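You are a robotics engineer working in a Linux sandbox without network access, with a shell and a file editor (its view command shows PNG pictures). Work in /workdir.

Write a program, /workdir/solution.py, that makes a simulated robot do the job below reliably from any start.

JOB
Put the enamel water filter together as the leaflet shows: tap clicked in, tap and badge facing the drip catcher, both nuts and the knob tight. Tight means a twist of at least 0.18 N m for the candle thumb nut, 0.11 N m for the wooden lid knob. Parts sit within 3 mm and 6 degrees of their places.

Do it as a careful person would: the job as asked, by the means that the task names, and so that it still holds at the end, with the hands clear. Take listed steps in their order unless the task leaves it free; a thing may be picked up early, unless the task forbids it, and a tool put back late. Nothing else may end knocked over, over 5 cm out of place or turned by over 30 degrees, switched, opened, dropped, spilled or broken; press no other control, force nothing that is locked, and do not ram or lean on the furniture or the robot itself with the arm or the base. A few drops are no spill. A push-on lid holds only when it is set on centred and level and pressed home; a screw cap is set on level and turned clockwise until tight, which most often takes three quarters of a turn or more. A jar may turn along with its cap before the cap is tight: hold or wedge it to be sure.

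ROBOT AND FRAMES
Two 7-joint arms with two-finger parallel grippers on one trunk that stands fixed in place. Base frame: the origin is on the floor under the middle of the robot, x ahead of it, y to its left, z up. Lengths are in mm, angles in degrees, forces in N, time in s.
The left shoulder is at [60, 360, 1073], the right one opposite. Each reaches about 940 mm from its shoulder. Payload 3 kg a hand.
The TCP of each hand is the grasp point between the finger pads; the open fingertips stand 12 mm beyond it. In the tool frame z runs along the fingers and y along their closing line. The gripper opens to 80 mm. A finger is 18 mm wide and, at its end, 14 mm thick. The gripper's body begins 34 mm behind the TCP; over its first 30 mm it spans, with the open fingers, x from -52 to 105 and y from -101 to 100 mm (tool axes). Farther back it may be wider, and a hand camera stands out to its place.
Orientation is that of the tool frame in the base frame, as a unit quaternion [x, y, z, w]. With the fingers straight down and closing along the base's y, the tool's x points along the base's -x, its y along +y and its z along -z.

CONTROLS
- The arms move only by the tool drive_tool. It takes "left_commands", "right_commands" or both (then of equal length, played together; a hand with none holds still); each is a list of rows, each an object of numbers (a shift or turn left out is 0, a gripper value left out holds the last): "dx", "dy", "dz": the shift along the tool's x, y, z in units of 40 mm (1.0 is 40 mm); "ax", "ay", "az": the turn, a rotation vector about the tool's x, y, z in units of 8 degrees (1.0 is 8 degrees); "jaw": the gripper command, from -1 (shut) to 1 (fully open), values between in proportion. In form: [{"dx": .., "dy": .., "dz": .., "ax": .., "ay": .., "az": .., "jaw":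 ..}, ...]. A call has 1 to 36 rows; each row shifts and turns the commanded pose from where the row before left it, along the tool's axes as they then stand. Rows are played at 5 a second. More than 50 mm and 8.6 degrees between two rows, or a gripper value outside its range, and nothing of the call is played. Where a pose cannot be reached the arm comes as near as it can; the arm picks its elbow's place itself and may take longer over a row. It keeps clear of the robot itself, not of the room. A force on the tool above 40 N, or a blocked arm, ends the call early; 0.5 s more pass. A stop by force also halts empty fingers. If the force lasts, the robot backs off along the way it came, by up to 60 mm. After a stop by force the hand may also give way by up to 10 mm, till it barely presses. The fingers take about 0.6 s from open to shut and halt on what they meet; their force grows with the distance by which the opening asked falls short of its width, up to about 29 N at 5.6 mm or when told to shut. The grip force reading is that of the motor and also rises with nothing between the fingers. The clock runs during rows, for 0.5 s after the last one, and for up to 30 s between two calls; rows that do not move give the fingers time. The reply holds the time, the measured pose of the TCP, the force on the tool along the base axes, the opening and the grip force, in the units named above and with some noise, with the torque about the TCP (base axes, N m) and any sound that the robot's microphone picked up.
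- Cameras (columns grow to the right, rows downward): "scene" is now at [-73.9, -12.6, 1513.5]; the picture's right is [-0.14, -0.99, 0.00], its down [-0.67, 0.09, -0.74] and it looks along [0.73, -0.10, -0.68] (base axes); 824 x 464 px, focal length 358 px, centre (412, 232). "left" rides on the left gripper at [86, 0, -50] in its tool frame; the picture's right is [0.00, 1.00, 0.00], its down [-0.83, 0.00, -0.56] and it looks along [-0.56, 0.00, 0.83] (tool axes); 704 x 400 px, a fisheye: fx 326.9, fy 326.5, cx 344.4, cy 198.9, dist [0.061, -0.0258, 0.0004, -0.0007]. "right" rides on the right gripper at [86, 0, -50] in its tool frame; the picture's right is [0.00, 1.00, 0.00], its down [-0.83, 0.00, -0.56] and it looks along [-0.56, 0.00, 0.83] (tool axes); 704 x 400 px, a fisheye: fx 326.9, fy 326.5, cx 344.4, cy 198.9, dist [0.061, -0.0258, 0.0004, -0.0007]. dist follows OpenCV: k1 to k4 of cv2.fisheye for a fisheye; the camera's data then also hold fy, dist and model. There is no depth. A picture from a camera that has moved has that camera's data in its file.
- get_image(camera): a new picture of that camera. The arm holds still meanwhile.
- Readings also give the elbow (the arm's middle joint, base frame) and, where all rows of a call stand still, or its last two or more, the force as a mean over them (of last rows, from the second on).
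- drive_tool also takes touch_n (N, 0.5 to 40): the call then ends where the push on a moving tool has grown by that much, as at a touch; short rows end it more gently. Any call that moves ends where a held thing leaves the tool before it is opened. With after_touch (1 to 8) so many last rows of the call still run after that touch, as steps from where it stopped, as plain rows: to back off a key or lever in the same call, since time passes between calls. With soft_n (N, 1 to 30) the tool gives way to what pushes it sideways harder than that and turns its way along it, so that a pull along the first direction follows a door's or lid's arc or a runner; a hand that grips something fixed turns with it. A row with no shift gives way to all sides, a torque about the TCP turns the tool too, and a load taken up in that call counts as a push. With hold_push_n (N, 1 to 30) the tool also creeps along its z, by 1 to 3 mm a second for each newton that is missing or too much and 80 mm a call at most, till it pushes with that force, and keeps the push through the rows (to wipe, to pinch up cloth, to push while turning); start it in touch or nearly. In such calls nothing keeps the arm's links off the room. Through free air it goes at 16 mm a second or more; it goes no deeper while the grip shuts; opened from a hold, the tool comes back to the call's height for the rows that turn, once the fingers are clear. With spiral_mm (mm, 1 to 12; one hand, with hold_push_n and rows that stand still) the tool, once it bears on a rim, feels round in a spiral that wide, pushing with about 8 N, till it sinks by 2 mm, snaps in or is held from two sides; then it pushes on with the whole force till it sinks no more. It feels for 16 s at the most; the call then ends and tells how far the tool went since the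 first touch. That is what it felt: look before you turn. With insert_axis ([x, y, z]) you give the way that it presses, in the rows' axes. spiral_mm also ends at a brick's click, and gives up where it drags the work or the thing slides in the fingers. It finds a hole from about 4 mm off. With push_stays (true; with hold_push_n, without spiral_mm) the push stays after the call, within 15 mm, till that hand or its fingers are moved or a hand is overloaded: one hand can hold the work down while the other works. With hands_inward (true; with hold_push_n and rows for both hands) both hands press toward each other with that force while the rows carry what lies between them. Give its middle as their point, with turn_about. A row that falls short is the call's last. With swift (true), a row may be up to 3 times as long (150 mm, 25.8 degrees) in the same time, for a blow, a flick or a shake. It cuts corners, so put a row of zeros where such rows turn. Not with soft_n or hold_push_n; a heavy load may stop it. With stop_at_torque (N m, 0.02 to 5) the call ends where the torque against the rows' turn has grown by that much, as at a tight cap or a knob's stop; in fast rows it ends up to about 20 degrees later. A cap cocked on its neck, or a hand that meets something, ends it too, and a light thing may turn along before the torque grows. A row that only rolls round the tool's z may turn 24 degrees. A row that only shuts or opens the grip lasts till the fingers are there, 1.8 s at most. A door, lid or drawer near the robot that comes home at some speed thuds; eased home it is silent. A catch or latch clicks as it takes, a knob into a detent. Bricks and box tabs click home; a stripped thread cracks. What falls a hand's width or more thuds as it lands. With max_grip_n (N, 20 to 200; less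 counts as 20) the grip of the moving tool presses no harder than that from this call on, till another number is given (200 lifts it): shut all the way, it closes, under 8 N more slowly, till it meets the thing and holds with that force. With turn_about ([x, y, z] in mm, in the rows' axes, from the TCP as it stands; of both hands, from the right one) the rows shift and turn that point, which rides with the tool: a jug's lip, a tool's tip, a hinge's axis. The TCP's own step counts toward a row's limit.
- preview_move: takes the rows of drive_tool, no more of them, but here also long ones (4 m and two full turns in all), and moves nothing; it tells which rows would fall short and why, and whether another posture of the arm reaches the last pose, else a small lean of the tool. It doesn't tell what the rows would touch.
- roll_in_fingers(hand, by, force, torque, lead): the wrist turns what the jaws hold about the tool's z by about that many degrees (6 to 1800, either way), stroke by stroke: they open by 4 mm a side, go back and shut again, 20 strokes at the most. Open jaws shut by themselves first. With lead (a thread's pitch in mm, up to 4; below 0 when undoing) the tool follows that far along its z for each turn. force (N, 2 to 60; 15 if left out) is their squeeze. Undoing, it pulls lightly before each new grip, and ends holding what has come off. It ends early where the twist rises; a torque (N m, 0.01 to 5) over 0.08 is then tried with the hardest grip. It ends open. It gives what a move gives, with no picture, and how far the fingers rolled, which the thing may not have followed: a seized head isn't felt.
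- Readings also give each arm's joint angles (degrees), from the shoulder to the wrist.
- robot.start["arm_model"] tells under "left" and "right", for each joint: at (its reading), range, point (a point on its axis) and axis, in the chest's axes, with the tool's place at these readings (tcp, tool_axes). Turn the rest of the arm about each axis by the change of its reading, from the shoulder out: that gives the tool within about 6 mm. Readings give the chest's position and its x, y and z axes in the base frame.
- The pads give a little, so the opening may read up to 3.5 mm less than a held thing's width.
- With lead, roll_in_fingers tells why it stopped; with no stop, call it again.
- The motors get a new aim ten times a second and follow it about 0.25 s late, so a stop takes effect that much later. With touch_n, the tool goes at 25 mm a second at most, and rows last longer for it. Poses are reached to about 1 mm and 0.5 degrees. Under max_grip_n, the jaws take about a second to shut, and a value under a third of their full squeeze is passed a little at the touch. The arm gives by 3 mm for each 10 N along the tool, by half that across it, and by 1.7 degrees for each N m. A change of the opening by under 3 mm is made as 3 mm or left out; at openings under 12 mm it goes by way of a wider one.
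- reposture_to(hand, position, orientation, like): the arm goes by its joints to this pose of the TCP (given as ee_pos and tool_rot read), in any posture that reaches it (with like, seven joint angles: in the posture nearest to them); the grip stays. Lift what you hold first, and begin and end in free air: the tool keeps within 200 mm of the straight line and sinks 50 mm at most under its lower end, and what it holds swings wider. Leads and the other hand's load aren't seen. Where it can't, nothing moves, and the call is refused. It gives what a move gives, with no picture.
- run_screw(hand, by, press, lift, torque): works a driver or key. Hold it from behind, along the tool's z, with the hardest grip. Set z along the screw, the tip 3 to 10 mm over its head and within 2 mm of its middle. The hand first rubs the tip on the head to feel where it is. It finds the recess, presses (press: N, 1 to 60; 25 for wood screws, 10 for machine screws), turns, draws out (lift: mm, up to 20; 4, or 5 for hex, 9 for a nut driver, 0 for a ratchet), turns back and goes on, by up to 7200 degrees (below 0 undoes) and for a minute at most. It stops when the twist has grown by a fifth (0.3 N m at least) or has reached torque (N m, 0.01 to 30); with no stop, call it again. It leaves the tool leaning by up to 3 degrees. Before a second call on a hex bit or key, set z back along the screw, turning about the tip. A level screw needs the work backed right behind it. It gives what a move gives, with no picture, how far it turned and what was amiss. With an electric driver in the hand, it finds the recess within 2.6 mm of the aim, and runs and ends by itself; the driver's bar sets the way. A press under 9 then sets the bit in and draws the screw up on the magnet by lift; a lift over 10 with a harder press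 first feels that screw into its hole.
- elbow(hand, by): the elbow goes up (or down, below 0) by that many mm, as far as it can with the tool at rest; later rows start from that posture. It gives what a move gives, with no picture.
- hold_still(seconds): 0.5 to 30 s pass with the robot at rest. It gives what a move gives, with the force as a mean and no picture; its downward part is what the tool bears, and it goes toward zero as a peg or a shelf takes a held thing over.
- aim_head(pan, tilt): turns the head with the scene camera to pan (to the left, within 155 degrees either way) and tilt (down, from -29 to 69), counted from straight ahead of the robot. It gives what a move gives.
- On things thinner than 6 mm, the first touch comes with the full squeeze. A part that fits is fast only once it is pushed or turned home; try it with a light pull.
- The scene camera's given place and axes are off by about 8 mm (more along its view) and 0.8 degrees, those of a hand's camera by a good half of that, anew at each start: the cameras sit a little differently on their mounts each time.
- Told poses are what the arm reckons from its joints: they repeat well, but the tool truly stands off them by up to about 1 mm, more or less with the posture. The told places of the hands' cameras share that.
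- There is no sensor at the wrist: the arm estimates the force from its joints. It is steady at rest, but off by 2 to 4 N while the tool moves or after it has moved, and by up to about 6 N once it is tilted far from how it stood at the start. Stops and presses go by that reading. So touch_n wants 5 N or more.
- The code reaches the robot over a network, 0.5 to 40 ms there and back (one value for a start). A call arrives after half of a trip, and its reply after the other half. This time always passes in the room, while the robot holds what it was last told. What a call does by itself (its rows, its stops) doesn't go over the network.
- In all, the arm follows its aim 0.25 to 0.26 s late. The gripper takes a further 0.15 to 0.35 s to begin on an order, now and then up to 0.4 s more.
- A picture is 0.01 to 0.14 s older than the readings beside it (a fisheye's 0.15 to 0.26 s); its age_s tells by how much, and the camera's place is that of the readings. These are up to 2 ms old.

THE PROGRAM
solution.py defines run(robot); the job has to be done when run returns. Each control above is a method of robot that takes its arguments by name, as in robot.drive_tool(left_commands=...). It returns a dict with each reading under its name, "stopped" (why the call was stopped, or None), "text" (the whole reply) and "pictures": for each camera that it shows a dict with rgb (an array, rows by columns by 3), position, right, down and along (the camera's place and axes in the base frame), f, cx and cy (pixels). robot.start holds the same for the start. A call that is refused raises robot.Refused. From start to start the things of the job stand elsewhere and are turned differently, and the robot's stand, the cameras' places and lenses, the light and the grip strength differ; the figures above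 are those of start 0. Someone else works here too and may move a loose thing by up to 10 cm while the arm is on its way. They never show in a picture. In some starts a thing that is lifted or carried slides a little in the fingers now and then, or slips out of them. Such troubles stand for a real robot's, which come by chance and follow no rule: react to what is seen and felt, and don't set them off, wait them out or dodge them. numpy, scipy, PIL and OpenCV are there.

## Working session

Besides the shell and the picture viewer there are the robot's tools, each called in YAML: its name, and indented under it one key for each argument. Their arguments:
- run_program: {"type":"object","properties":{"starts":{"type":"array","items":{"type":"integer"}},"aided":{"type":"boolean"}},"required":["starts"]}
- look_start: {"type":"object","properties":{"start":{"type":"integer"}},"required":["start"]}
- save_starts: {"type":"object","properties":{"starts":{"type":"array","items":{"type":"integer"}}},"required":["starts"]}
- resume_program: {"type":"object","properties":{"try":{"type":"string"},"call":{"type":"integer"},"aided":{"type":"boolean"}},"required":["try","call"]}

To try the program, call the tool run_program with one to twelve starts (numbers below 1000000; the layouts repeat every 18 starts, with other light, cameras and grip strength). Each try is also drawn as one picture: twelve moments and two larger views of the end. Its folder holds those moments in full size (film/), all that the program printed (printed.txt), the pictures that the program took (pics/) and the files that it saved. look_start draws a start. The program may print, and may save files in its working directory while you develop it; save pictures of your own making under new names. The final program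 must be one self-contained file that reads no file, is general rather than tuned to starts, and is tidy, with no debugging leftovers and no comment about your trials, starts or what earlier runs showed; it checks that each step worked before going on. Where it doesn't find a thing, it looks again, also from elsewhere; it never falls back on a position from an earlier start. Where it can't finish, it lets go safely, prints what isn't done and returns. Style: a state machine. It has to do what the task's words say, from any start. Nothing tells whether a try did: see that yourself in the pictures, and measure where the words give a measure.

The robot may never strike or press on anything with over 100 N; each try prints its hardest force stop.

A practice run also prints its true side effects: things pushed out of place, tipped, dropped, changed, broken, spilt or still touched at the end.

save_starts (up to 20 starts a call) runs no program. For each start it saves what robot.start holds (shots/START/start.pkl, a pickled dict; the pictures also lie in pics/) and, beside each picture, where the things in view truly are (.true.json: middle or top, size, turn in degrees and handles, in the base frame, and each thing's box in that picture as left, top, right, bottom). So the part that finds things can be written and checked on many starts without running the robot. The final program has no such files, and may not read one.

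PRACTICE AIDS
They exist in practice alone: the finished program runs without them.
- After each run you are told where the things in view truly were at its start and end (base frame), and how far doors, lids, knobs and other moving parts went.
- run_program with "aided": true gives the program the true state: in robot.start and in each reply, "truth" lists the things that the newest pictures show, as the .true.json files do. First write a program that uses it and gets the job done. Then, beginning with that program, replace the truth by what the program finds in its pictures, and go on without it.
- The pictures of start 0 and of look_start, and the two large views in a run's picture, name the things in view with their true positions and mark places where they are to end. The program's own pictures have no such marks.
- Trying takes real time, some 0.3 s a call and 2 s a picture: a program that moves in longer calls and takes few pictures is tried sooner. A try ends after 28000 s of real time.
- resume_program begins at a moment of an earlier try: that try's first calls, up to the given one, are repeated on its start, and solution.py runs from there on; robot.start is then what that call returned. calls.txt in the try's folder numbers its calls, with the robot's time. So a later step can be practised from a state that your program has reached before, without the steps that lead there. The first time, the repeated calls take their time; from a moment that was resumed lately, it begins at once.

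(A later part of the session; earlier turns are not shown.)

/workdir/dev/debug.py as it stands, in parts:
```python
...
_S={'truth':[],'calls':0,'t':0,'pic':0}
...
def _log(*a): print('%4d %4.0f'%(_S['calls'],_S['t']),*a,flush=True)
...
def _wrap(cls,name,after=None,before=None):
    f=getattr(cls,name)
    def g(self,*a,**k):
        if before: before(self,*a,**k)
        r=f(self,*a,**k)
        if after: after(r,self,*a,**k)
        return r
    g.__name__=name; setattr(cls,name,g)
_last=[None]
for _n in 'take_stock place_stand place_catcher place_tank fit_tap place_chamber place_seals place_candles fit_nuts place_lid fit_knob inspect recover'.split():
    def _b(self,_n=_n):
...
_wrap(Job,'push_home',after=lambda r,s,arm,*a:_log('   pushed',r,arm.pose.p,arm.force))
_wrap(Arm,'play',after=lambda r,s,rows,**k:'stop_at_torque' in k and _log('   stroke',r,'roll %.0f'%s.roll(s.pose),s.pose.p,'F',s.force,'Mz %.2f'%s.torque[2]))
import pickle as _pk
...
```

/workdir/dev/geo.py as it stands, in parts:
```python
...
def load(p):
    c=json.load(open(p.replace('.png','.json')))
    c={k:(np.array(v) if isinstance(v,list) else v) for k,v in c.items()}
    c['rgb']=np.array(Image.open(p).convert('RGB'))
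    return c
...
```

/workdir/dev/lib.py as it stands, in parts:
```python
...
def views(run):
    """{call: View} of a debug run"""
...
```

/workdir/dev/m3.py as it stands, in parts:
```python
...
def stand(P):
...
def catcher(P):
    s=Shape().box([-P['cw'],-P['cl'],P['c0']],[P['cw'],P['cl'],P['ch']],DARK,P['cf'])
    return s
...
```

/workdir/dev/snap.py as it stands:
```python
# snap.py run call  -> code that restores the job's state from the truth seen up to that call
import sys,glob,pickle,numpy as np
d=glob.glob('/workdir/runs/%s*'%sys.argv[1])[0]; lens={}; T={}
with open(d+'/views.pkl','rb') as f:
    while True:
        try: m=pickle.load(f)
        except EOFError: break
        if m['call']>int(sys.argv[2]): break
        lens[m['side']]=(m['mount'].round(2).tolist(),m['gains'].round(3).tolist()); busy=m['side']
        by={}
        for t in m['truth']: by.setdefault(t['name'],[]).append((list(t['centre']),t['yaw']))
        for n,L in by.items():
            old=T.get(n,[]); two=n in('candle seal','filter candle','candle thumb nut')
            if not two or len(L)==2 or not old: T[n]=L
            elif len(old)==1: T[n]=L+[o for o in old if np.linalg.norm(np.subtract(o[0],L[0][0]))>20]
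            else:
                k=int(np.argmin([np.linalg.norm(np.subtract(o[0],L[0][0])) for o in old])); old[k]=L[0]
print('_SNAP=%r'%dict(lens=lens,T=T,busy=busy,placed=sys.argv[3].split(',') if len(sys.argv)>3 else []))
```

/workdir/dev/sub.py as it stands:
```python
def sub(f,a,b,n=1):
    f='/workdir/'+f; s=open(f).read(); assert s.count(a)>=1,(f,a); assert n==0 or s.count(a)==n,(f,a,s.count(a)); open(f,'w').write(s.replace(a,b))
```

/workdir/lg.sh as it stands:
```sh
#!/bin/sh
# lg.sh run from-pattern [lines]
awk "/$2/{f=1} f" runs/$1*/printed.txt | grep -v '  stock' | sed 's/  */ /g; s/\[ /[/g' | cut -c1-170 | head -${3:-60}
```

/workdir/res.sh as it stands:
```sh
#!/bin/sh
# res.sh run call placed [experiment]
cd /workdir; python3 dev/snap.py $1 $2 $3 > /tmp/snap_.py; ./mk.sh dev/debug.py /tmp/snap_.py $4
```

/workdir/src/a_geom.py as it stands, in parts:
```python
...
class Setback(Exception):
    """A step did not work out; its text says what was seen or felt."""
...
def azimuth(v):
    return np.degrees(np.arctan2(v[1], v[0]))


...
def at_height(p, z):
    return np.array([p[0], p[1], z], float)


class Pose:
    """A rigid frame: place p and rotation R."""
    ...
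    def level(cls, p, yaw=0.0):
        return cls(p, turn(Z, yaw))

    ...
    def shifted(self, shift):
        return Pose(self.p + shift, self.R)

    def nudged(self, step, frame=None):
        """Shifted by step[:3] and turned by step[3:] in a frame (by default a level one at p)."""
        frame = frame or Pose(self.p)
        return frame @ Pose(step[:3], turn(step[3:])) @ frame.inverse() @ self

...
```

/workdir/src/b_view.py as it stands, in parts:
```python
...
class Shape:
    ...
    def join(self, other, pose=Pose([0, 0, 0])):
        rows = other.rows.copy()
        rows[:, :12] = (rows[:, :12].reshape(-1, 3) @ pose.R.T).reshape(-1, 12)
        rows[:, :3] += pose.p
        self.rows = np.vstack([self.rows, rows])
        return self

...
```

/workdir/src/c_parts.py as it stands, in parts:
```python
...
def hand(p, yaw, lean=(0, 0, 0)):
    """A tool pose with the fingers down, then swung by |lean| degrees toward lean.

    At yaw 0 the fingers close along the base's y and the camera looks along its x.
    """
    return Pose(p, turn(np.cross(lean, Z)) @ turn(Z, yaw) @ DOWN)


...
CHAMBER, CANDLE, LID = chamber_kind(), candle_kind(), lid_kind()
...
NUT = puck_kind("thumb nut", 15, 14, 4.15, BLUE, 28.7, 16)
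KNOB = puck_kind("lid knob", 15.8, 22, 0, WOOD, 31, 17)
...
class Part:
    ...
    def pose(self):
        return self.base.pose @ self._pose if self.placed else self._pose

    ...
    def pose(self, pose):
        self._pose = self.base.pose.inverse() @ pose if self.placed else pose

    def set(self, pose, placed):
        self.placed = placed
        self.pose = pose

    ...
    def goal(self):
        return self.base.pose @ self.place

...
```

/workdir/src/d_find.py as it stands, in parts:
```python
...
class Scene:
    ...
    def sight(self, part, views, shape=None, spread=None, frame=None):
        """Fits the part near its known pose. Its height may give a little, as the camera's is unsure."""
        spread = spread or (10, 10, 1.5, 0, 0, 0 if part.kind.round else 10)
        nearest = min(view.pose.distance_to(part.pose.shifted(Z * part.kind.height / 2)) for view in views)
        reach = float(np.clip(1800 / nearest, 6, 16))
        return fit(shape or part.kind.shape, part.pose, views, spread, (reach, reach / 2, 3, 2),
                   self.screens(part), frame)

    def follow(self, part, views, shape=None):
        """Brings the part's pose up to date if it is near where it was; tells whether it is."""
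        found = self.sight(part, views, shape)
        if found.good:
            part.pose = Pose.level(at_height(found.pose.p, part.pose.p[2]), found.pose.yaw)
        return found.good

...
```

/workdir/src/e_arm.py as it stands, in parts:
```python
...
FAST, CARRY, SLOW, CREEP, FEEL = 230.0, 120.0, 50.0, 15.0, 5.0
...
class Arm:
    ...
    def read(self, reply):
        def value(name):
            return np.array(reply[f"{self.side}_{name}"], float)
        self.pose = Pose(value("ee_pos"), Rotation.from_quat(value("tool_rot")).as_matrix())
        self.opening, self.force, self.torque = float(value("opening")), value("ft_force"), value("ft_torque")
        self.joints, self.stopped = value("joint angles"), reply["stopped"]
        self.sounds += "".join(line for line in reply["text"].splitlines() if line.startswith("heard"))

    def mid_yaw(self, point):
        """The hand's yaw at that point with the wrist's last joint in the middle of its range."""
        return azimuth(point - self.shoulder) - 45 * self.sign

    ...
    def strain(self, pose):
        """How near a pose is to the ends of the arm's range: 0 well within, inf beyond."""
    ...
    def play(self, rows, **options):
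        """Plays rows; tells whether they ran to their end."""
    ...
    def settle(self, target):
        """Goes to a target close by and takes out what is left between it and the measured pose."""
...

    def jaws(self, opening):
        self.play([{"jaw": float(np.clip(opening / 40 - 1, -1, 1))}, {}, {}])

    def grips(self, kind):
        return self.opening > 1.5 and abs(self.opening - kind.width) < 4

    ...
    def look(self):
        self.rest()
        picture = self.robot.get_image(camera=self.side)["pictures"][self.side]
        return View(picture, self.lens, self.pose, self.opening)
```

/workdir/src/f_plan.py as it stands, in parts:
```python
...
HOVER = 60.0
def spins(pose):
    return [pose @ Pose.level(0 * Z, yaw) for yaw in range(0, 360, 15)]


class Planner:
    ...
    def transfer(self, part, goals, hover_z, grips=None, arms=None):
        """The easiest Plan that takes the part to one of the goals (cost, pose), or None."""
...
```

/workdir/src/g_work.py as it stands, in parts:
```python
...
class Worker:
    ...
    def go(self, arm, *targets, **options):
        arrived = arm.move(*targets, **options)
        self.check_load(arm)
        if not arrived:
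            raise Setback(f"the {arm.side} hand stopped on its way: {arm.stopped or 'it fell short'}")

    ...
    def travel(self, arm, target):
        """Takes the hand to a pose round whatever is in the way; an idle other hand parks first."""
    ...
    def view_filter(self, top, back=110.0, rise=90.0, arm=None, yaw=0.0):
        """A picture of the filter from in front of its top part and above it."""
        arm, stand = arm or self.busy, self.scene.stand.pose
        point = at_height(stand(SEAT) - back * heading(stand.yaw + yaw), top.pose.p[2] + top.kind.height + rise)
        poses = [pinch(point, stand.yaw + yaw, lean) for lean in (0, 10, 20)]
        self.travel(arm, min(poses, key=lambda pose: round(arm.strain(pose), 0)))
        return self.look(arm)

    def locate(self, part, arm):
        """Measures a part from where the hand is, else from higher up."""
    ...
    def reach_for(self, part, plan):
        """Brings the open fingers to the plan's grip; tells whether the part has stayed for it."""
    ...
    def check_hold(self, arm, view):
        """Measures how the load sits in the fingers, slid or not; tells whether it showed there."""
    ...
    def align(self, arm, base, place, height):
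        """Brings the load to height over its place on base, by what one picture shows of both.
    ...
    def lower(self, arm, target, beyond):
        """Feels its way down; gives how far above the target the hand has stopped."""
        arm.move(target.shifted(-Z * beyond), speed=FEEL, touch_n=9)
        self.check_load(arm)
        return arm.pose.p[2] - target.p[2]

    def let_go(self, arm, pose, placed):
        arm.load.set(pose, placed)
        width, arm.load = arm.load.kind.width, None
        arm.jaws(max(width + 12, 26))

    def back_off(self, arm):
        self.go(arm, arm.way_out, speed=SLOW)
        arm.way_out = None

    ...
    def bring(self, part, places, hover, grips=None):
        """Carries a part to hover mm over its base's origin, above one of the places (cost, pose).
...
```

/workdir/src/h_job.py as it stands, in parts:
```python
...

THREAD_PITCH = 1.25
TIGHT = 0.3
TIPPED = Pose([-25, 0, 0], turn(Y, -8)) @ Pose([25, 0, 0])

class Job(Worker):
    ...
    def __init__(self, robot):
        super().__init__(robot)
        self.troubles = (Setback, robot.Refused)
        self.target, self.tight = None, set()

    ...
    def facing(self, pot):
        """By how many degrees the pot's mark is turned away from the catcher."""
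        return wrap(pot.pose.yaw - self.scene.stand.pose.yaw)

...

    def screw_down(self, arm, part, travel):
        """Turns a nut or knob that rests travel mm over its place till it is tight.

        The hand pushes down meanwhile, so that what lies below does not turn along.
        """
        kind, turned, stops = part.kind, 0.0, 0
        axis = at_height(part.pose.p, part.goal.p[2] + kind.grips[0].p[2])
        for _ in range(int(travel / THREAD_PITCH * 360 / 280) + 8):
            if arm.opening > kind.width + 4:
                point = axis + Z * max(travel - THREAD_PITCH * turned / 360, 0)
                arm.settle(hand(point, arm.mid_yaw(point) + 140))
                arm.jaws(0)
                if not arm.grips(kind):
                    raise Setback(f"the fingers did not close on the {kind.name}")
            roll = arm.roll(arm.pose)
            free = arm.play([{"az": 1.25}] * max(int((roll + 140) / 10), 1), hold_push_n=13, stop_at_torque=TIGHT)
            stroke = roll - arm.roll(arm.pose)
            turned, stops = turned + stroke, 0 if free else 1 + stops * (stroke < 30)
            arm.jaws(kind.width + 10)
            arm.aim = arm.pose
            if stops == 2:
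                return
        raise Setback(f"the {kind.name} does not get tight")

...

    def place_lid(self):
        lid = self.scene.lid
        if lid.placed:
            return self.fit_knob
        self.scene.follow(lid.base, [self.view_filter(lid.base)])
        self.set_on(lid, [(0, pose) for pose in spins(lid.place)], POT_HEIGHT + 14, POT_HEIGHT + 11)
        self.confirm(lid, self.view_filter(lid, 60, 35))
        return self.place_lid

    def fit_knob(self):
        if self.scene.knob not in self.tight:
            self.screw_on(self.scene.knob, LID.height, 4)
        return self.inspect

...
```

```bash
cd /workdir && tail -n +31 runs/038*/printed.txt | cut -c1-200; ./lg.sh 036 'fit_nuts' 130 | grep -v ' see \| hold '; ls runs/038*; grep -l roll_in_fingers runs/*/calls.txt
```

```text
 227  918 turned 2189 Mz -0.07 0.33 0.13 F [-1.   0.9 14.3] z 1014.1 tank [711, -36, 856] 0 mber [711, -36, 966] 0  nut [711, 3, 1009] -22
 238  932 turned 2219 Mz 0.05 0.44 0.14 F [-0.7 -1.  15.4] z 1014.1 tank [710, -37, 856] -2 mber [709, -38, 966] -5  nut [712, 1, 1009] -48
 249  946 turned 2249 Mz 0.06 0.31 -0.01 F [ 2.2 -2.  15.5] z 1014.2 tank [708, -37, 856] -4 mber [707, -39, 966] -7  nut [712, 0, 1009] -57
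 260  960 turned 2279 Mz 0.27 0.35 0.04 F [ 7.2 -2.2 15.7] z 1014.2 tank [708, -38, 856] -5 mber [707, -39, 966] -11  nut [715, -1, 1009] -70
 271  973 turned 2309 Mz -0.07 0.59 0.07 F [10.8  2.  14.5] z 1014.3 tank [708, -39, 856] -5 mber [708, -40, 966] -12  nut [716, -1, 1009] -83
 282  988 turned 2339 Mz 0.04 0.35 0.06 F [ 7.6 13.7 15. ] z 1015.8 tank [711, -37, 856] -12 mber [710, -37, 966] -23  nut [725, -1, 1009] 261
 282  988 end; cpu 2 s
 337 582 == fit_nuts
 337 582 plan thumb nut 3.9 right [620. -171. 746.] yaw 75 lean 0 -> [708. -0. 1025.] yaw 62 lean 0
 367 626 lowered to 0.5 above [709.6 5.2 1025.8] F [0.4 -0.6 7.2] open 29.0
 368 629 stroke True roll -133 [709.7 4.7 1025.1] F [-0.4 -3.3 12.1] Mz 0.12
 378 661 stroke False roll 99 [709.1 4.4 1023.6] F [-0.8 -1.6 1.1] Mz 0.19
 383 676 stroke True roll -130 [709.7 4.6 1023.8] F [-3.6 -2.1 13.9] Mz 0.21
 393 712 stroke True roll -140 [709.6 4.4 1022. ] F [-1. -1.5 11.7] Mz -0.01
 403 752 stroke True roll -130 [709.2 4.9 1020.9] F [0.2 -3.1 14.2] Mz 0.14
 413 789 stroke True roll -130 [709.7 4.8 1019.7] F [-3.3 -3.9 12.1] Mz 0.15
 423 826 stroke True roll -140 [710. 4.7 1019. ] F [-0.1 -3. 13.6] Mz 0.16
 433 863 stroke True roll -130 [710.5 4.3 1018.2] F [1.5 -4.1 15.4] Mz 0.11
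 443 900 stroke False roll -24 [710.5 5.5 1016.9] F [0.2 -1.3 -0.2] Mz 0.20
 450 927 stroke False roll -49 [710.2 5. 1016.9] F [0.2 -0.1 1. ] Mz 0.16
 458 950 stroke False roll 107 [709.7 2.9 1017.3] F [-2.7 -5.7 0.6] Mz -0.13
 465 961 stroke False roll 129 [710.7 4.1 1017.1] F [0.4 1.6 1. ] Mz 0.27
 468 975 plan thumb nut 2.2 right [626. -449. 746.] yaw 0 lean 0 -> [710. -78. 1025.] yaw 62 lean 0
 496 1018 lowered to 6.2 above [708.6 -75.3 1030.5] F [-0.7 -1.9 -1.5] open 28.1
 515 1036 lowered to 6.1 above [710.5 -75.1 1033.6] F [0.7 -1. 0.6] open 28.1
 525 1046 lowered to 4.5 above [706.2 -74.6 1031.7] F [-1.1 0.1 0.1] open 28.1
 538 1060 lowered to 6.1 above [708.2 -73. 1033.4] F [-0.9 -1.3 -0.4] open 28.1
 552 1074 lowered to 6.1 above [707.8 -76.3 1033.4] F [-0.8 -1.9 1. ] open 28.1
fit_nuts: the thumb nut does not go down into its place
 553 1075 == recover
 559 1092 lowered to 0.3 above [625.8 -447.8 748.2] F [1.3 -0.7 -0.8] open 28.1
 563 1096 == take_stock
 585 1123 == place_stand
 585 1123 == place_catcher
 585 1123 == place_tank
 585 1123 == fit_tap
 585 1123 == place_chamber
 585 1123 == place_seals
 585 1123 == place_candles
 585 1123 == fit_nuts
 585 1123 plan thumb nut 2.2 right [626. -449. 746.] yaw 0 lean 0 -> [710. -79. 1025.] yaw 62 lean 0
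 613 1163 lowered to 7.3 above [708.7 -74. 1038.4] F [0.6 0.3 -0.2] open 27.6
 621 1172 lowered to 6.6 above [710.6 -74.4 1038.3] F [1.1 0.3 -0.8] open 27.6
 636 1187 lowered to 5.1 above [706.3 -74.3 1036.8] F [1.2 0.2 -0.9] open 27.6
 644 1196 lowered to 6.7 above [709. -72.7 1038.3] F [1.1 -1. -0.6] open 27.6
 656 1208 lowered to 6.7 above [709. -75.8 1038.3] F [-1.8 0.6 -0.5] open 27.6
fit_nuts: the thumb nut does not go down into its place
 657 1209 == recover
 663 1225 lowered to 0.3 above [626.4 -449.4 752.9] F [-1.8 -0.4 2.8] open 27.6
 667 1230 == take_stock
 689 1256 == place_stand
 689 1256 == place_catcher
 689 1256 == place_tank
 689 1256 == fit_tap
 689 1256 == place_chamber
 689 1256 == place_seals
 689 1256 == place_candles
 689 1256 == fit_nuts
 689 1256 plan thumb nut 2.2 right [627. -451. 746.] yaw 0 lean 0 -> [710. -78. 1025.] yaw 62 lean 0
 716 1296 lowered to 6.1 above [708.8 -74.9 1030.3] F [-0.6 -1.8 0. ] open 28.1
 724 1305 lowered to 6.4 above [710.3 -74. 1030.6] F [1.3 -1.1 -0.7] open 28.1
 738 1319 lowered to 4.5 above [706.1 -74.3 1028.7] F [-0.2 -0.6 0.5] open 28.1
 752 1335 lowered to 5.3 above [707.6 -73.2 1029.7] F [-0.3 -0.5 -0.6] open 28.1
calls.txt
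film
film.png
pics
printed.txt
solution.py
views.pkl
runs/020_start3/calls.txt
runs/021_start3/calls.txt
runs/022_start3/calls.txt
runs/023_start3/calls.txt
runs/024_start3/calls.txt
runs/025_start3/calls.txt
runs/026_start3/calls.txt
runs/027_start3/calls.txt
runs/028_start3/calls.txt
```

```bash
cd /workdir && ./lg.sh 036 '== place_lid' 90; grep -n "roll_in" -A1 runs/028*/calls.txt | cut -c1-200 | head -20; grep -n -i "knob" runs/02[5-8]*/printed.txt | cut -c1-220 | head -30
```

```text
 958 1814 == place_lid
 961 1817 see top chamber 58/68 [708.5 -35.4 907.5] err [-0.5 -0.4 1.5] yaw -2.4
 961 1817 plan lid 2.0 left [799. 433. 770.] yaw 0 lean 10 -> [709. -35. 1059.] yaw -43 lean 10
 966 1825 see lid 60/60 [798.7 433.1 730.1] err [-0.3 0.1 0.6]
 970 1832 see lid 32/44 [798.9 433.1 730.1] err [-0.1 0.1 0.6]
 980 1849 hold lid True 36/44 [-0.1 0.3 0. ] [0.3 -0.5 -0. ] err [0.9 -0.1 -0.2]
 980 1849 see top chamber 3/11 [709.2 -33.3 906.6] err [0.2 1.7 0.6] yaw -2.4
 986 1854 hold lid True 34/42 [-0. 0.2 0.3] [0.3 -0.3 -0. ] err [1. 0. -0.4]
 986 1854 see top chamber 0/4 [708.5 -35.4 906. ] err [-0.5 -0.4 0. ] yaw -2.4
 992 1858 hold lid True 34/42 [-0. 0.4 0.2] [0.4 -0.3 -0. ] err [-0.1 0. -0.5]
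 992 1858 see top chamber 5/12 [706.2 -34.6 906.6] err [-2.8 0.4 0.6] yaw -2.4
 996 1867 lowered to -0.3 above [707.6 -34.9 1058.9] F [-1. 2.8 5.6] open 23.5
1001 1874 see top chamber 27/92 [704.8 -35.3 911.2] err [-4.2 -0.3 5.2] yaw -1.4
1001 1874 see lid 57/59 [707.8 -35. 1019. ] tilt 0.1 err [0.7 0.1 0.5]
1001 1874 confirm lid True
1001 1874 == fit_knob
1001 1874 plan lid knob 2.1 right [755. -313. 747.] yaw 0 lean 0 -> [708. -35. 1080.] yaw -13 lean 0
1006 1883 see lid knob 48/48 [754.3 -311.1 730.9] err [-0.7 -0.1 0.9]
1010 1890 see lid knob 48/48 [753.9 -311.2 730.6] err [-1.1 -0.2 0.6]
1018 1904 hold lid knob True 36/36 [0.4 -0.2 2.2] [0.1 0.2 0.1] err [-1.3 -0.6 0.8] tilt 1
1018 1904 see lid 47/47 [707.8 -35.6 1019.5] err [0.8 -0.6 1. ]
1024 1908 hold lid knob True 36/36 [0.5 -0.1 2.3] [0. 0.1 0.1] err [-1.6 -0.4 1. ]
1024 1908 see lid 43/43 [707.9 -35.5 1019.5] err [0.9 -0.5 1. ]
1029 1912 hold lid knob True 36/36 [0.5 -0.1 2.1] [-0.1 -0. 0.1] err [-1. -0.4 0.9]
1029 1912 see lid 46/46 [707.9 -35.6 1019.3] err [0.9 -0.6 0.8]
1033 1919 lowered to 4.3 above [707.7 -35.5 1086.7] F [0.4 -0.2 -3.8] open 31.0
1036 1922 hold lid knob True 38/38 [0.5 -0.3 2.2] [0. -0.3 0.1] err [-1.5 -0. 1. ]
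1036 1922 see lid 40/45 [710.1 -36.9 1033.2] err [0.1 -0.9 -0.3]
1042 1927 hold lid knob True 36/36 [0.5 -0.2 2.2] [0. -0.4 0.1] err [-1.3 0.2 0.4]
1042 1927 see lid 6/47 [707.8 -35.9 1019.1] err [-3.2 1.1 -27.4]
fit_knob: the lid is not where it was seen last
1042 1927 == recover
1046 1936 hold lid knob True 35/35 [0.5 -0.2 1. ] [0.1 -0.5 0.1] err [-1.4 -0.6 0.7]
recover: the right hand stopped on its way: stopped in row 5 (right hand): the force on the tool changed by as much as was asked; the commanded pose now lies on the row's
1051 1940 hold lid knob True 34/34 [0.9 -0.1 -2.7] [-0. -0.8 0.1] err [-1. -0.2 0.8]
recover: the right hand stopped on its way: stopped in row 3 (right hand): the force on the tool changed by as much as was asked; the commanded pose now lies on the row's
1056 1945 hold lid knob True 34/34 [1.2 -0.1 -2.7] [-0.1 -0.9 0.1] err [-2.1 0.1 0.7]
recover: the right hand stopped on its way: stopped in row 4 (right hand): the force on the tool changed by as much as was asked; the commanded pose now lies on the row's
1061 1950 hold lid knob True 37/37 [1.5 -0.2 -4.5] [-0.2 -1.1 0.1] err [-1.1 -0.8 0.6]
recover: the right hand stopped on its way: stopped in row 3 (right hand): the force on the tool changed by as much as was asked; the commanded pose now lies on the row's
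1066 1955 hold lid knob True 39/39 [1.6 -0.2 -4.6] [-0.2 -1.5 0.1] err [-1.3 -0.7 0.8]
recover: the right hand stopped on its way: stopped in row 3 (right hand): the force on the tool changed by as much as was asked; the commanded pose now lies on the row's
1071 1960 hold lid knob True 39/39 [1.6 -0.2 -4.6] [-0.3 -1.8 0.1] err [-1.6 -0.7 0.9]
Not done: lid knob
1073 1965 end; cpu 65 s
268:268 383.0 s roll_in_fingers
269-269 383.0 s get_image
270:270 411.0 s roll_in_fingers
271-271 411.1 s get_image
272:272 438.9 s roll_in_fingers
273-273 438.9 s get_image
274:274 466.6 s roll_in_fingers
275-275 466.7 s get_image
276:276 494.5 s roll_in_fingers
277-277 494.5 s get_image
278:278 528.1 s roll_in_fingers
279-279 528.1 s get_image
--
362:362 664.1 s roll_in_fingers
363-363 664.1 s get_image
364:364 694.2 s roll_in_fingers
365-365 694.3 s get_image
366:366 724.6 s roll_in_fingers
367-367 724.6 s get_image
368:368 757.3 s roll_in_fingers
runs/025_start3/printed.txt:8:   T wooden lid knob [755.0, -311.0, 741.0] 12.0 0 [730.0, 752.0]
runs/025_start3/printed.txt:11:   T wooden lid knob [755.0, -311.0, 741.0] 12.0 0 [730.0, 752.0]
runs/025_start3/printed.txt:17:   T wooden lid knob [755.0, -311.0, 741.0] 12.0 0 [730.0, 752.0]
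runs/025_start3/printed.txt:20:   T wooden lid knob [755.0, -311.0, 741.0] 12.0 0 [730.0, 752.0]
runs/025_start3/printed.txt:26:   T wooden lid knob [755.0, -311.0, 741.0] 12.0 0 [730.0, 752.0]
runs/025_start3/printed.txt:29:   T wooden lid knob [755.0, -311.0, 741.0] 12.0 0 [730.0, 752.0]
runs/025_start3/printed.txt:30:   T wooden lid knob [755.0, -311.0, 741.0] 12.0 0 [730.0, 752.0]
runs/025_start3/printed.txt:31:   T wooden lid knob [755.0, -311.0, 741.0] 12.0 0 [730.0, 752.0]
runs/025_start3/printed.txt:35:   T wooden lid knob [560.0, -307.0, 1108.0] 101.0 2 [1097.0, 1120.0]
runs/025_start3/printed.txt:39:   T wooden lid knob [719.0, -28.0, 1098.0] 101.0 2 [1086.0, 1110.0]
runs/025_start3/printed.txt:45:   T wooden lid knob [718.0, -27.0, 1080.0] 101.0 6 [1067.0, 1093.0]
runs/026_start3/printed.txt:7:   T wooden lid knob [755.0, -311.0, 741.0] 12.0 0 [730.0, 752.0]
runs/026_start3/printed.txt:15:   T wooden lid knob [755.0, -311.0, 741.0] 12.0 0 [730.0, 752.0]
runs/026_start3/printed.txt:18:   T wooden lid knob [755.0, -311.0, 741.0] 12.0 0 [730.0, 752.0]
runs/026_start3/printed.txt:25:   T wooden lid knob [755.0, -311.0, 741.0] 12.0 0 [730.0, 752.0]
runs/026_start3/printed.txt:28:   T wooden lid knob [755.0, -311.0, 741.0] 12.0 0 [730.0, 752.0]
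runs/026_start3/printed.txt:34:   T wooden lid knob [755.0, -311.0, 741.0] 12.0 0 [730.0, 752.0]
runs/026_start3/printed.txt:37:   T wooden lid knob [755.0, -311.0, 741.0] 12.0 0 [730.0, 752.0]
runs/026_start3/printed.txt:39:   T wooden lid knob [755.0, -311.0, 741.0] 12.0 0 [730.0, 752.0]
runs/026_start3/printed.txt:40:   T wooden lid knob [755.0, -311.0, 741.0] 12.0 0 [730.0, 752.0]
runs/026_start3/printed.txt:44:   T wooden lid knob [749.0, -311.0, 741.0] 7.0 0 [730.0, 752.0]
runs/026_start3/printed.txt:48:   T wooden lid knob [749.0, -311.0, 741.0] 7.0 0 [730.0, 752.0]
runs/026_start3/printed.txt:55:   T wooden lid knob [749.0, -311.0, 741.0] 7.0 0 [730.0, 752.0]
runs/027_start3/printed.txt:1:   T wooden lid knob [749.0, -308.0, 741.0] 13.0 0 [730.0, 752.0]
runs/027_start3/printed.txt:6:   T wooden lid knob [749.0, -307.0, 841.0] 13.0 0 [830.0, 852.0]
runs/027_start3/printed.txt:8:   T wooden lid knob [560.0, -300.0, 1125.0] 33.0 0 [1114.0, 1136.0]
runs/027_start3/printed.txt:12:   T wooden lid knob [714.0, -43.0, 1096.0] 33.0 0 [1085.0, 1107.0]
runs/027_start3/printed.txt:18:   T wooden lid knob [714.0, -43.0, 1074.0] 33.0 0 [1063.0, 1085.0]
runs/027_start3/printed.txt:25:   T wooden lid knob [715.0, -44.0, 1073.0] 33.0 0 [1062.0, 1084.0]
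runs/027_start3/printed.txt:32:   T wooden lid knob [714.0, -44.0, 1071.0] 33.0 0 [1060.0, 1082.0]
```

```bash
cd /workdir && grep -i -v "^   T " runs/027*/printed.txt | cut -c1-260 | tail -22; grep -i knob runs/027*/printed.txt | tail -8;  grep -i -v "^   T " runs/028*/printed.txt | cut -c1-260 | tail -12; grep -i knob runs/028*/printed.txt | tail -8
```

```text
fingers rolled: 360.0
strokes: 4
roll right [ 714.   -45.1 1076. ] yaw 89.2 [1.3 0.6] open 48.0 F [ 0.5  0.5 -0.2] M [-0.05, 0.05, 0.2] str 666 
stops so far: 1, the hardest at 40 N
fingers rolled: 360.0
strokes: 4
roll right [ 713.6  -45.3 1075.7] yaw 89.4 [1.5 0.5] open 48.2 F [-1.3 -1.1  0.5] M [0.03, -0.26, 0.1] str 665 
stops so far: 1, the hardest at 40 N
fingers rolled: 360.0
strokes: 4
roll right [ 713.9  -44.6 1076.2] yaw 88.9 [1.9 0.1] open 48.5 F [ 0.2 -0.5 -0.6] M [-0.05, -0.1, 0.06] str 665 
stops so far: 1, the hardest at 40 N
fingers rolled: 360.0
strokes: 4
roll right [ 713.9  -46.5 1076. ] yaw 89.0 [2.9 0.5] open 48.0 F [-1.2  0.1 -0.6] M [0.0, -0.17, 0.03] str 660 
stops so far: 1, the hardest at 40 N
fingers rolled: 360.0
strokes: 4
roll right [ 714.4  -45.9 1077. ] yaw 89.1 [3.5 0.2] open 48.2 F [-1.6  0.3 -0.9] M [-0.08, -0.19, -0.05] str 659 
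stops so far: 1, the hardest at 40 N
fingers rolled: 360.0
strokes: 4
   T wooden lid knob [714.0, -43.0, 1074.0] 33.0 0 [1063.0, 1085.0]
   T wooden lid knob [715.0, -44.0, 1073.0] 33.0 0 [1062.0, 1084.0]
   T wooden lid knob [714.0, -44.0, 1071.0] 33.0 0 [1060.0, 1082.0]
   T wooden lid knob [714.0, -43.0, 1070.0] 33.0 0 [1059.0, 1081.0]
   T wooden lid knob [714.0, -43.0, 1070.0] 34.0 0 [1059.0, 1081.0]
   T wooden lid knob [714.0, -44.0, 1070.0] 37.0 0 [1059.0, 1081.0]
   T wooden lid knob [714.0, -45.0, 1070.0] 57.0 0 [1059.0, 1081.0]
   T wooden lid knob [714.0, -46.0, 1070.0] 63.0 0 [1059.0, 1081.0]
8 yaw 114.7 [ 714.   -41.4 1072.2] 31.4 [-0.8  1.4 14.2] Mz 0.33 [-92.0, -97.0, -22.0, 22.0] rel 44.0 []
       0.176+-0.011
9 yaw 111.3 [ 714.   -41.2 1072.1] 31.4 [ 0.8  1.2 14. ] Mz 0.27 [-92.0, -97.0, -22.0, 22.0] rel 44.0 []
       0.120+-0.023
10 yaw 94.9 [ 714.8  -42.7 1068.9] 31.0 [ 2.5  0.5 15.1] Mz 0.45 [-92.0, -97.0, -24.0, 20.0] rel 44.0 []
       0.343+-0.012
11 yaw 79.1 [ 714.5  -42.6 1068.2] 31.0 [-0.7 -0.6 14.5] Mz 0.43 [-92.0, -97.0, -38.0, 7.0] rel 45.0 []
       0.260+-0.021
12 yaw 62.9 [ 714.2  -42.4 1065.7] 29.3 [-1.7  0.5 14.1] Mz 0.47 [-92.0, -97.0, -48.0, -4.0] rel 44.0 []
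       0.421+-0.020
13 yaw 47.0 [ 714.4  -43.2 1065. ] 29.5 [ 1.1 -1.6 16.6] Mz 0.68 [-93.0, -98.0, -62.0, -18.0] rel 44.0 []
       0.520+-0.020
```

```bash
cd /workdir && cat > /tmp/k.py <<'E'
import pickle,glob
f=open(glob.glob('runs/036*')[0]+'/views.pkl','rb')
while True:
    try: m=pickle.load(f)
    except EOFError: break
    if m['call']>1020:
        print(m['call'],m['p'],[(t['name'],t['centre'],t['yaw'],t['tilt']) for t in m['truth'] if 'lid' in t['name']])
E
python3 /tmp/k.py; sed -n 1028,1040p runs/036*/calls.txt
```

```text
1024 [ 708.9  -36.4 1097.3] [('enamel lid', [707.0, -35.0, 1044.0], 135.0, 0), ('wooden lid knob', [710.0, -36.0, 1088.0], -2.0, 0)]
1029 [ 708.5  -35.4 1097. ] [('enamel lid', [707.0, -35.0, 1044.0], 135.0, 0), ('wooden lid knob', [709.0, -35.0, 1088.0], -2.0, 0)]
1036 [ 709.   -35.8 1097.2] [('enamel lid', [710.0, -36.0, 1059.0], 135.0, 0), ('wooden lid knob', [710.0, -36.0, 1088.0], -1.0, 0)]
1042 [ 710.2  -36.7 1110.6] [('enamel lid', [711.0, -37.0, 1072.0], 135.0, 0), ('wooden lid knob', [711.0, -37.0, 1102.0], -2.0, 0)]
1046 [ 757.  -310.5  792.7] [('enamel lid', [758.0, -310.0, 755.0], 148.0, 0), ('wooden lid knob', [758.0, -310.0, 785.0], 11.0, 0)]
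1051 [ 755.9 -311.1  789.1] [('enamel lid', [756.0, -311.0, 755.0], 148.0, 0), ('wooden lid knob', [756.0, -311.0, 785.0], 11.0, 0)]
1056 [ 755.  -310.8  789. ] [('enamel lid', [756.0, -311.0, 755.0], 148.0, 0), ('wooden lid knob', [756.0, -311.0, 785.0], 11.0, 0)]
1061 [ 757.2 -310.3  787.1] [('enamel lid', [757.0, -310.0, 755.0], 160.0, 0), ('wooden lid knob', [757.0, -310.0, 785.0], 26.0, 0)]
1066 [ 756.  -311.1  787.1] [('enamel lid', [756.0, -311.0, 755.0], 160.0, 0), ('wooden lid knob', [756.0, -311.0, 785.0], 26.0, 0)]
1071 [ 755.7 -311.1  787.3] [('enamel lid', [756.0, -311.0, 755.0], 160.0, 0), ('wooden lid knob', [756.0, -311.0, 785.0], 26.0, 0)]
1028 1912.2 s hold_still
1029 1912.2 s get_image
1030 1913.2 s drive_tool
1031 1914.2 s drive_tool
1032 1915.1 s drive_tool
1033 1919.1 s drive_tool
1034 1920.6 s drive_tool
1035 1921.6 s hold_still
1036 1921.6 s get_image
1037 1922.8 s drive_tool
1038 1923.7 s drive_tool
1039 1924.7 s drive_tool
1040 1925.6 s drive_tool
```

```bash
cd /workdir/dev && cat > /tmp/e.py <<'E'
import sys; sys.path.insert(0,'/workdir/dev')
from sub import sub
s=open('/workdir/src/h_job.py').read()
a=s.index('    def screw_down(self'); b=s.index('    def place_lid(self')
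new='''    def engage(self, arm, part, place):
        """Brings a nut or knob down to where its thread takes."""
        near = THREADS[part.kind].top + 7 - place.p[2]
        for _ in range(3):
            target = self.align(arm, part.base, place, near)
            arm.settle(target.shifted(Z * near))
            self.lower(arm, target, 3)
            for search in ({}, {"spiral_mm": 4}):
                arm.press([{}] * 5, 8, **search)
                if self.check_hold(arm, self.look(arm)) and part.pose.p[2] < part.base.pose(place.p)[2] + 3:
                    return
            self.go(arm, target.shifted(Z * near), speed=CREEP)
        raise Setback(f"the {part.kind.name} does not find its thread")

    def stroke(self, arm, part, degrees):
        """Turns a part clockwise, pushing down so that what lies below does not turn along.

        Gives the twist that it held against at the end, which is what goes when the fingers open.
        """
        kind, thread = part.kind, THREADS[part.kind]
        left = thread.travel - PITCH * self.turned[part] / 360
        point = at_height(part.pose.p, part.goal.p[2] + thread.grip + max(left, 0))
        grip = hand(point, arm.mid_yaw(point) + max(degrees - STROKE / 2, 0))
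        self.go(arm, grip)
        arm.settle(grip)
        arm.jaws(0)
        if not arm.grips(kind):
            raise Setback(f"the fingers did not close on the {kind.name}")
        count, roll = int(max(degrees / 20, 5)), arm.roll(arm.pose)
        rows = [{}] * 4 + [{"az": degrees / count / 8}] * count + [{}] * 4
        arm.press(rows, 20 if degrees <= 30 else 10, **({"stop_at_torque": 0.4} if degrees > 30 else {}))
        self.turned[part] += roll - arm.roll(arm.pose)
        held = arm.torque[2]
        arm.jaws(kind.width + 10)
        arm.aim = arm.pose
        return held - arm.torque[2]

    def screw_down(self, arm, part):
        """Runs a part down its thread in long strokes, then tightens it in short ones."""
        thread = THREADS[part.kind]
        twist, firm = 0.0, 0
        for _ in range(40):
            left = thread.travel / PITCH * 360 - self.turned[part]
            twist = self.stroke(arm, part, 15 if twist > 0.6 * thread.twist else float(np.clip(left, 30, STROKE)))
            firm = firm + 1 if twist > 1.3 * thread.twist else 0
            if firm == 2:
                return
        raise Setback(f"the {part.kind.name} does not get tight")

    def screw_on(self, part, hover):
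        """Carries a nut or knob over its thread, at hover mm above its base's origin, and screws it tight."""
        kind, arm = part.kind, self.busy
        if part.placed:
            arm = min(self.arms, key=lambda each: each.strain(hand(part.pose.p, each.mid_yaw(part.pose.p))))
            arm.jaws(kind.width + 10)
            self.travel(arm, hand(part.pose.p + Z * 55, arm.mid_yaw(part.pose.p)))
            self.locate(part, arm)
            arm.way_out = arm.aim
        else:
            places = [(0, pose) for pose in spins(part.place.shifted(Z * THREADS[kind].travel))]
            arm, place = self.bring(part, places, hover, [grip for grip in kind.grips if grip.R[2, 2] < -0.999])
            self.engage(arm, part, place)
            self.let_go(arm, Pose(at_height(part.pose.p, part.goal.p[2])), True)
        self.screw_down(arm, part)
        arm.way_out = arm.aim.shifted(Z * 45)
        self.back_off(arm)
        self.tight.add(part)

    def fit_nuts(self):
        for nut in self.scene.nuts:
            if nut not in self.tight:
                self.screw_on(nut, CANDLE.height + 34)
        return self.square_up

    def turn_back(self, pot, handle):
        """Turns a pot in its seat, by its own rim or by the tap, till it faces the catcher."""
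        def turned(share):
            return handle.pose.nudged(np.r_[0 * Z, -share * self.facing(pot) * Z], Pose(pot.pose.p))

        plan = self.planner.transfer(handle, [(0, turned(1))], handle.pose.p[2] + HOVER)
        if not plan:
            raise Setback(f"no hand can turn the {pot.kind.name}")
        if self.reach_for(handle, plan):
            arm = plan.arm
            arm.jaws(0)
            if arm.grips(handle.kind):
                ease = Z * (1.5 if handle is pot else 0)
                self.go(arm, *[(turned(share) @ plan.grip).shifted(ease) for share in (0, 0.25, 0.5, 0.75, 1)],
                        turned(1) @ plan.grip, speed=CREEP)
                pot.pose = Pose.level(pot.pose.p, self.scene.stand.pose.yaw)
            arm.jaws(handle.kind.gape)
            arm.way_out = arm.aim.shifted(Z * HOVER)
            self.back_off(arm)

    def square_up(self):
        """Checks by the tap and the nuts that neither pot has turned along, and turns back one that has."""
        scene = self.scene
        tank, chamber = scene.tank, scene.chamber
        if scene.lid.placed:
            return self.fit_knob
        view = self.view_filter(tank, 230, 20)
        scene.follow(scene.stand, [view])
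        tap = scene.sight(scene.tap, [view])
        view = self.view_filter(chamber, 60, 70)
        scene.follow(chamber, [view])
        nuts = [scene.sight(nut, [view]) for nut in scene.nuts]
        if not all(found.good for found in nuts):
            raise Setback("the thumb nuts do not show on their candles")
        upper = Pose.level(chamber.pose.p, azimuth(nuts[0].pose.p - nuts[1].pose.p) - 90)
        if tap.good:
            tank.pose = Pose.level(tank.pose.p, azimuth(tank.pose.p - tap.pose.p))
        chamber.pose = upper
        for pot, handle in ((tank, scene.tap), (chamber, chamber)):
            if abs(self.facing(pot)) > 3.5:
                self.turn_back(pot, handle)
                return self.square_up
        return self.place_lid

'''
s=s[:a]+new+s[b:]
open('/workdir/src/h_job.py','w').write(s)
sub('src/h_job.py','''THREAD_PITCH = 1.25
TIGHT = 0.3
''','''# A thread ends at top in its base's frame and takes its part travel mm above the part's place.
# The fingers hold the part at grip over its foot; twist (N m) counts as tight.
Thread = collections.namedtuple("Thread", "top travel grip twist")
THREADS = {NUT: Thread(84.0, 7.0, 18.0, 0.18), KNOB: Thread(51.0, 4.0, 19.0, 0.11)}
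PITCH, STROKE = 1.25, 280.0
''')
sub('src/h_job.py','self.target, self.tight = None, set()','self.target, self.tight, self.turned = None, set(), collections.Counter()')
sub('src/h_job.py','self.screw_on(self.scene.knob, LID.height, 4)','self.screw_on(self.scene.knob, LID.height + 10)')
sub('src/e_arm.py','''    def jaws(self, opening):''','''    def press(self, rows, force, **options):
        """Plays rows while the tool pushes ahead with that force."""
        self.play(rows, hold_push_n=force, **options)
        self.aim = self.pose

    def jaws(self, opening):''')
sub('dev/debug.py','''_wrap(Arm,'play',after=lambda r,s,rows,**k:'stop_at_torque' in k and _log('   stroke',r,'roll %.0f'%s.roll(s.pose),s.pose.p,'F',s.force,'Mz %.2f'%s.torque[2]))''',
'''def _pots():
    return ' '.join('%s %s %d'%(t['name'][-4:],[int(c) for c in t['centre']],t['yaw']+90) for t in _S['truth'] if t['centre'][2]>800 and t['name'][:6]=='enamel' or t['centre'][2]>1000)
_wrap(Job,'stroke',after=lambda r,s,arm,part,d:(d<=30 and arm.look(),_log('   stroke %d -> %d twist %.2f'%(d,s.turned[part],r),arm.pose.p,_pots() if d<=30 else '')))
_wrap(Arm,'press',after=lambda r,s,rows,*a,**k:len(rows)==5 and _log('   pressed',k,s.pose.p,s.force))
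_wrap(Job,'square_up',after=lambda r,s:_log('   facing %.1f %.1f'%(s.facing(s.scene.tank),s.facing(s.scene.chamber)),_pots()))''')
sub('dev/debug.py','fit_nuts place_lid','fit_nuts square_up place_lid')
E
cat sub.py; python3 /tmp/e.py; cd ..; ./res.sh 036 337 -c1; python3 -c "import solution"
```

```text
def sub(f,a,b,n=1):
    f='/workdir/'+f; s=open(f).read(); assert s.count(a)>=1,(f,a); assert n==0 or s.count(a)==n,(f,a,s.count(a)); open(f,'w').write(s.replace(a,b))
```

resume_program:
  try: "036_start3"
  call: 337
  aided: true

```text
start 3: the program ran to its end; ended at 1443 s after 599 calls; force stops 0; side effects: none; picture: runs/039_start3/film.png
truly, at the start (base frame, mm): oak filter stand middle [749.0, -21.0, 767.0], turned -86.0 degrees; drip catcher middle [644.0, 161.0, 741.0], turned -108.0 degrees; enamel tank middle [867.0, 218.0, 790.0], turned -79.0 degrees; enamel top chamber middle [886.0, -240.0, 790.0], turned -1.0 degrees; candle seal middle [680.0, -347.0, 735.0], turned 58.0 degrees; filter candle middle [733.0, -210.0, 766.0], turned -129.0 degrees; candle seal middle [753.0, -481.0, 735.0], turned 164.0 degrees; filter candle middle [592.0, -249.0, 766.0], turned 36.0 degrees; enamel lid middle [799.0, 433.0, 755.0], turned 178.0 degrees; push-in tap middle [682.0, 292.0, 772.0], turned -95.0 degrees; candle thumb nut middle [619.0, -171.0, 737.0], turned -117.0 degrees; candle thumb nut middle [626.0, -448.0, 737.0], turned 77.0 degrees; wooden lid knob middle [755.0, -311.0, 741.0], turned 12.0 degrees; tap rest middle [674.0, 293.0, 742.0], turned -95.0 degrees
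truly, at the end (base frame, mm): oak filter stand middle [667.0, -38.0, 767.0], turned -89.0 degrees; drip catcher middle [563.0, -39.0, 755.0], turned 91.0 degrees; enamel tank middle [710.0, -36.0, 856.0], turned -93.0 degrees; enamel top chamber middle [709.0, -36.0, 966.0], turned -95.0 degrees; filter candle middle [713.0, 3.0, 966.0], turned 92.0 degrees; filter candle middle [707.0, -75.0, 966.0], turned 33.0 degrees; enamel lid middle [799.0, 433.0, 755.0], turned 178.0 degrees; push-in tap middle [592.0, -30.0, 837.0], turned -93.0 degrees; candle thumb nut middle [712.0, 3.0, 1009.0], turned -117.0 degrees; candle thumb nut middle [626.0, -448.0, 737.0], turned 77.0 degrees; wooden lid knob middle [755.0, -311.0, 741.0], turned 12.0 degrees; tap rest middle [674.0, 293.0, 742.0], turned -95.0 degrees; bean packet middle [728.0, 740.0, 750.0], turned -6.0 degrees
mber [708, -35, 966] -3  nut [711, 4, 1009] -24
 438 1229    stroke 30 -> 2724 twist 0.10 [ 709.4   -0.2 1015.3] tank [710, -36, 856] -2 mber [708, -35, 966] -3  nut [711, 4, 1009] -24
 448 1242    stroke 30 -> 2754 twist 0.23 [ 709.4    0.2 1015.8] tank [710, -36, 856] -2 mber [708, -35, 966] -3  nut [710, 4, 1009] -24
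 458 1255    stroke 15 -> 2768 twist 0.38 [ 711.1    2.2 1015.4] tank [710, -36, 856] -2 mber [709, -35, 966] -3  nut [711, 4, 1009] -25
 468 1268    stroke 15 -> 2782 twist 0.36 [ 711.3    1.  1015.7] tank [710, -36, 856] -2 mber [709, -35, 966] -3  nut [711, 4, 1009] -25
fit_nuts: the left hand stopped on its way: it fell short
 469 1269 == recover
 471 1272 == take_stock
 492 1298   stock missing []
 492 1298 == place_stand
 492 1298 == place_catcher
 492 1298 == place_tank
 492 1298 == fit_tap
 492 1298 == place_chamber
 492 1298 == place_seals
 492 1298 == place_candles
 492 1298 == fit_nuts
 497 1308     see thumb nut 38/60 [ 711.1    3.7 1002.2]  err [ 0.1 -0.3  0.2]
 505 1318    stroke 30 -> 2812 twist 0.18 [ 711.     0.9 1015.2] tank [710, -36, 856] -2 mber [709, -35, 966] -3  nut [711, 4, 1009] -25
 515 1331    stroke 15 -> 2826 twist 0.29 [ 712.     3.3 1015.3] tank [710, -36, 856] -2 mber [709, -35, 966] -4  nut [712, 4, 1009] -25
 525 1344    stroke 15 -> 2840 twist 0.29 [ 711.8    3.2 1015.9] tank [710, -36, 856] -2 mber [710, -35, 966] -3  nut [712, 4, 1009] -25
fit_nuts: the left hand stopped on its way: it fell short
 526 1346 == recover
 528 1348 == take_stock
 549 1375   stock missing []
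 549 1375 == place_stand
 549 1375 == place_catcher
 549 1375 == place_tank
 549 1375 == fit_tap
 549 1375 == place_chamber
 549 1375 == place_seals
 549 1375 == place_candles
 549 1375 == fit_nuts
 554 1384     see thumb nut 41/60 [ 711.7    3.6 1001.9]  err [-0.3 -0.4 -0.1]
 564 1397    stroke 30 -> 2869 twist 0.35 [ 711.9    1.1 1015.3] tank [710, -36, 856] -2 mber [710, -35, 966] -4  nut [713, 4, 1009] -25
 574 1410    stroke 15 -> 2884 twist 0.15 [ 712.2    2.6 1015.4] tank [710, -36, 856] -2 mber [710, -35, 966] -4  nut [712, 4, 1009] -26
 584 1422    stroke 15 -> 2898 twist 0.34 [ 712.2    2.8 1015.8] tank [710, -36, 856] -2 mber [710, -35, 966] -4  nut [712, 4, 1009] -26
 594 1435    stroke 15 -> 2911 twist 0.32 [ 712.3    2.  1015.7] tank [710, -36, 856] -3 mber [709, -36, 966] -5  nut [712, 3, 1009] -27
fit_nuts: the left hand stopped on its way: it fell short
Not done: lid, lid knob, thumb nut, thumb nut
 598 1443 end; cpu 6 s
```

```bash
cd /workdir && ./lg.sh 039 'fit_nuts' 50
```

```text
 0 0 == fit_nuts
 0 0 plan thumb nut 4.2 right [619. -171. 746.] yaw 78 lean 0 -> [709. 5. 1025.] yaw 106 lean 0
 4 590 see thumb nut 60/60 [619.2 -171. 730.5] err [0.2 -0. 0.5]
 8 597 see thumb nut 60/60 [619.3 -170.8 730.7] err [0.3 0.2 0.7]
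 17 612 hold thumb nut True 46/46 [0.3 0. -0.5] [0. 0.2 -0. ] err [0.1 -0.6 0.9]
 17 612 see filter candle 62/75 [709.5 5.1 930. ] err [-0.5 0.1 0. ]
 23 617 hold thumb nut True 46/46 [0.3 0.1 -0.4] [0. 0.2 -0. ] err [-0.5 -1. 0.5]
 23 617 see filter candle 54/64 [709.6 4.8 930.5] err [-0.4 -0.2 0.5]
 25 622 lowered to 0.3 above [709.8 4.5 1025.4] F [0. -1.6 4.9] open 29.3
 26 624 pressed {} [709.8 4.5 1025.4] [-0.5 -1.8 7.9]
 28 625 hold thumb nut True 46/46 [0.4 0. -0.5] [0. 0.2 -0. ] err [-0.1 -0.9 0.9]
 37 643 stroke 280 -> 279 twist -0.02 [710.3 3.9 1025.9] 
 46 665 stroke 280 -> 559 twist -0.04 [709.6 4.6 1024.4] 
 55 686 stroke 280 -> 839 twist 0.04 [710.2 4.2 1023.8] 
 64 707 stroke 280 -> 1118 twist 0.00 [710.1 4. 1022.9] 
 72 728 stroke 280 -> 1398 twist -0.02 [710. 4.4 1022.6] 
 80 749 stroke 280 -> 1678 twist -0.03 [710.1 4.7 1020.5] 
 88 770 stroke 280 -> 1958 twist -0.02 [710.3 4.2 1020. ] 
 96 784 stroke 57 -> 2015 twist 0.01 [710.4 4.5 1019.3] 
 106 798 stroke 30 -> 2045 twist -0.01 [709.9 4.4 1018.5] tank [710, -36, 856] 0 mber [711, -34, 966] 1 nut [710, 5, 1009] 117
 116 811 stroke 30 -> 2075 twist -0.02 [710.3 4.7 1017. ] tank [710, -36, 856] 0 mber [711, -34, 966] 1 nut [710, 5, 1009] 91
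 126 825 stroke 30 -> 2105 twist -0.01 [709.3 4.2 1018. ] tank [710, -36, 856] 0 mber [710, -34, 966] 1 nut [710, 5, 1009] 61
 136 837 stroke 30 -> 2135 twist 0.03 [710.2 4.8 1016.9] tank [710, -36, 856] 0 mber [711, -34, 966] 1 nut [710, 5, 1009] 27
 146 850 stroke 30 -> 2165 twist 0.13 [709.2 4.5 1017.6] tank [710, -36, 856] 0 mber [710, -34, 966] 1 nut [710, 5, 1009] -3
 156 864 stroke 15 -> 2179 twist 0.19 [710.4 4.9 1016.2] tank [710, -36, 856] 0 mber [710, -34, 966] 1 nut [710, 5, 1009] -10
 166 876 stroke 15 -> 2193 twist 0.27 [710.4 4.6 1015.5] tank [710, -36, 856] 0 mber [711, -34, 966] 0 nut [710, 5, 1009] -14
 176 889 stroke 15 -> 2208 twist 0.28 [710.6 4.8 1016.2] tank [710, -36, 856] 0 mber [711, -34, 966] 0 nut [710, 5, 1009] -17
fit_nuts: the right hand stopped on its way: it fell short
 177 891 == recover
 179 893 == take_stock
 201 921 == place_stand
 201 921 == place_catcher
 201 921 == place_tank
 201 921 == fit_tap
 201 921 == place_chamber
 201 921 == place_seals
 201 921 == place_candles
 201 921 == fit_nuts
 206 930 see thumb nut 35/60 [710.5 5.3 1002.4] err [0.5 0.3 0.4]
 209 932 see thumb nut 39/60 [710.1 4.8 1002. ] err [0.1 -0.2 0. ]
 219 945 stroke 30 -> 2237 twist 0.01 [709.6 1. 1015.1] tank [710, -36, 856] 0 mber [710, -34, 966] 0 nut [710, 5, 1009] -17
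 229 958 stroke 30 -> 2267 twist -0.13 [709.2 -0.2 1015.8] tank [710, -36, 856] 0 mber [711, -34, 966] 0 nut [711, 5, 1009] -18
 239 971 stroke 30 -> 2297 twist -0.11 [710. 1.5 1015.6] tank [710, -35, 856] 0 mber [711, -34, 966] 0 nut [711, 5, 1009] -18
 249 984 stroke 30 -> 2327 twist 0.03 [711.1 3. 1015.6] tank [710, -35, 856] 0 mber [711, -34, 966] 0 nut [711, 5, 1009] -19
 259 997 stroke 30 -> 2356 twist -0.05 [709.7 3. 1015.3] tank [710, -35, 856] 0 mber [710, -34, 966] 0 nut [710, 5, 1009] -19
 269 1010 stroke 30 -> 2386 twist 0.04 [709.3 1.9 1015.9] tank [710, -35, 856] -1 mber [710, -34, 966] -1 nut [710, 5, 1009] -20
 279 1023 stroke 30 -> 2415 twist -0.05 [709.8 0.3 1015.5] tank [710, -35, 856] -1 mber [710, -34, 966] -1 nut [711, 5, 1009] -20
 289 1036 stroke 30 -> 2445 twist 0.10 [710.1 1.2 1015.9] tank [710, -35, 856] -1 mber [710, -34, 966] -1 nut [711, 5, 1009] -20
 299 1049 stroke 30 -> 2475 twist 0.03 [710.2 2.3 1015.5] tank [710, -36, 856] -1 mber [710, -36, 966] -2 nut [711, 3, 1009] -21
 309 1062 stroke 30 -> 2505 twist 0.05 [709.7 1.6 1015.8] tank [710, -36, 856] -1 mber [708, -36, 966] -2 nut [710, 3, 1009] -22
```

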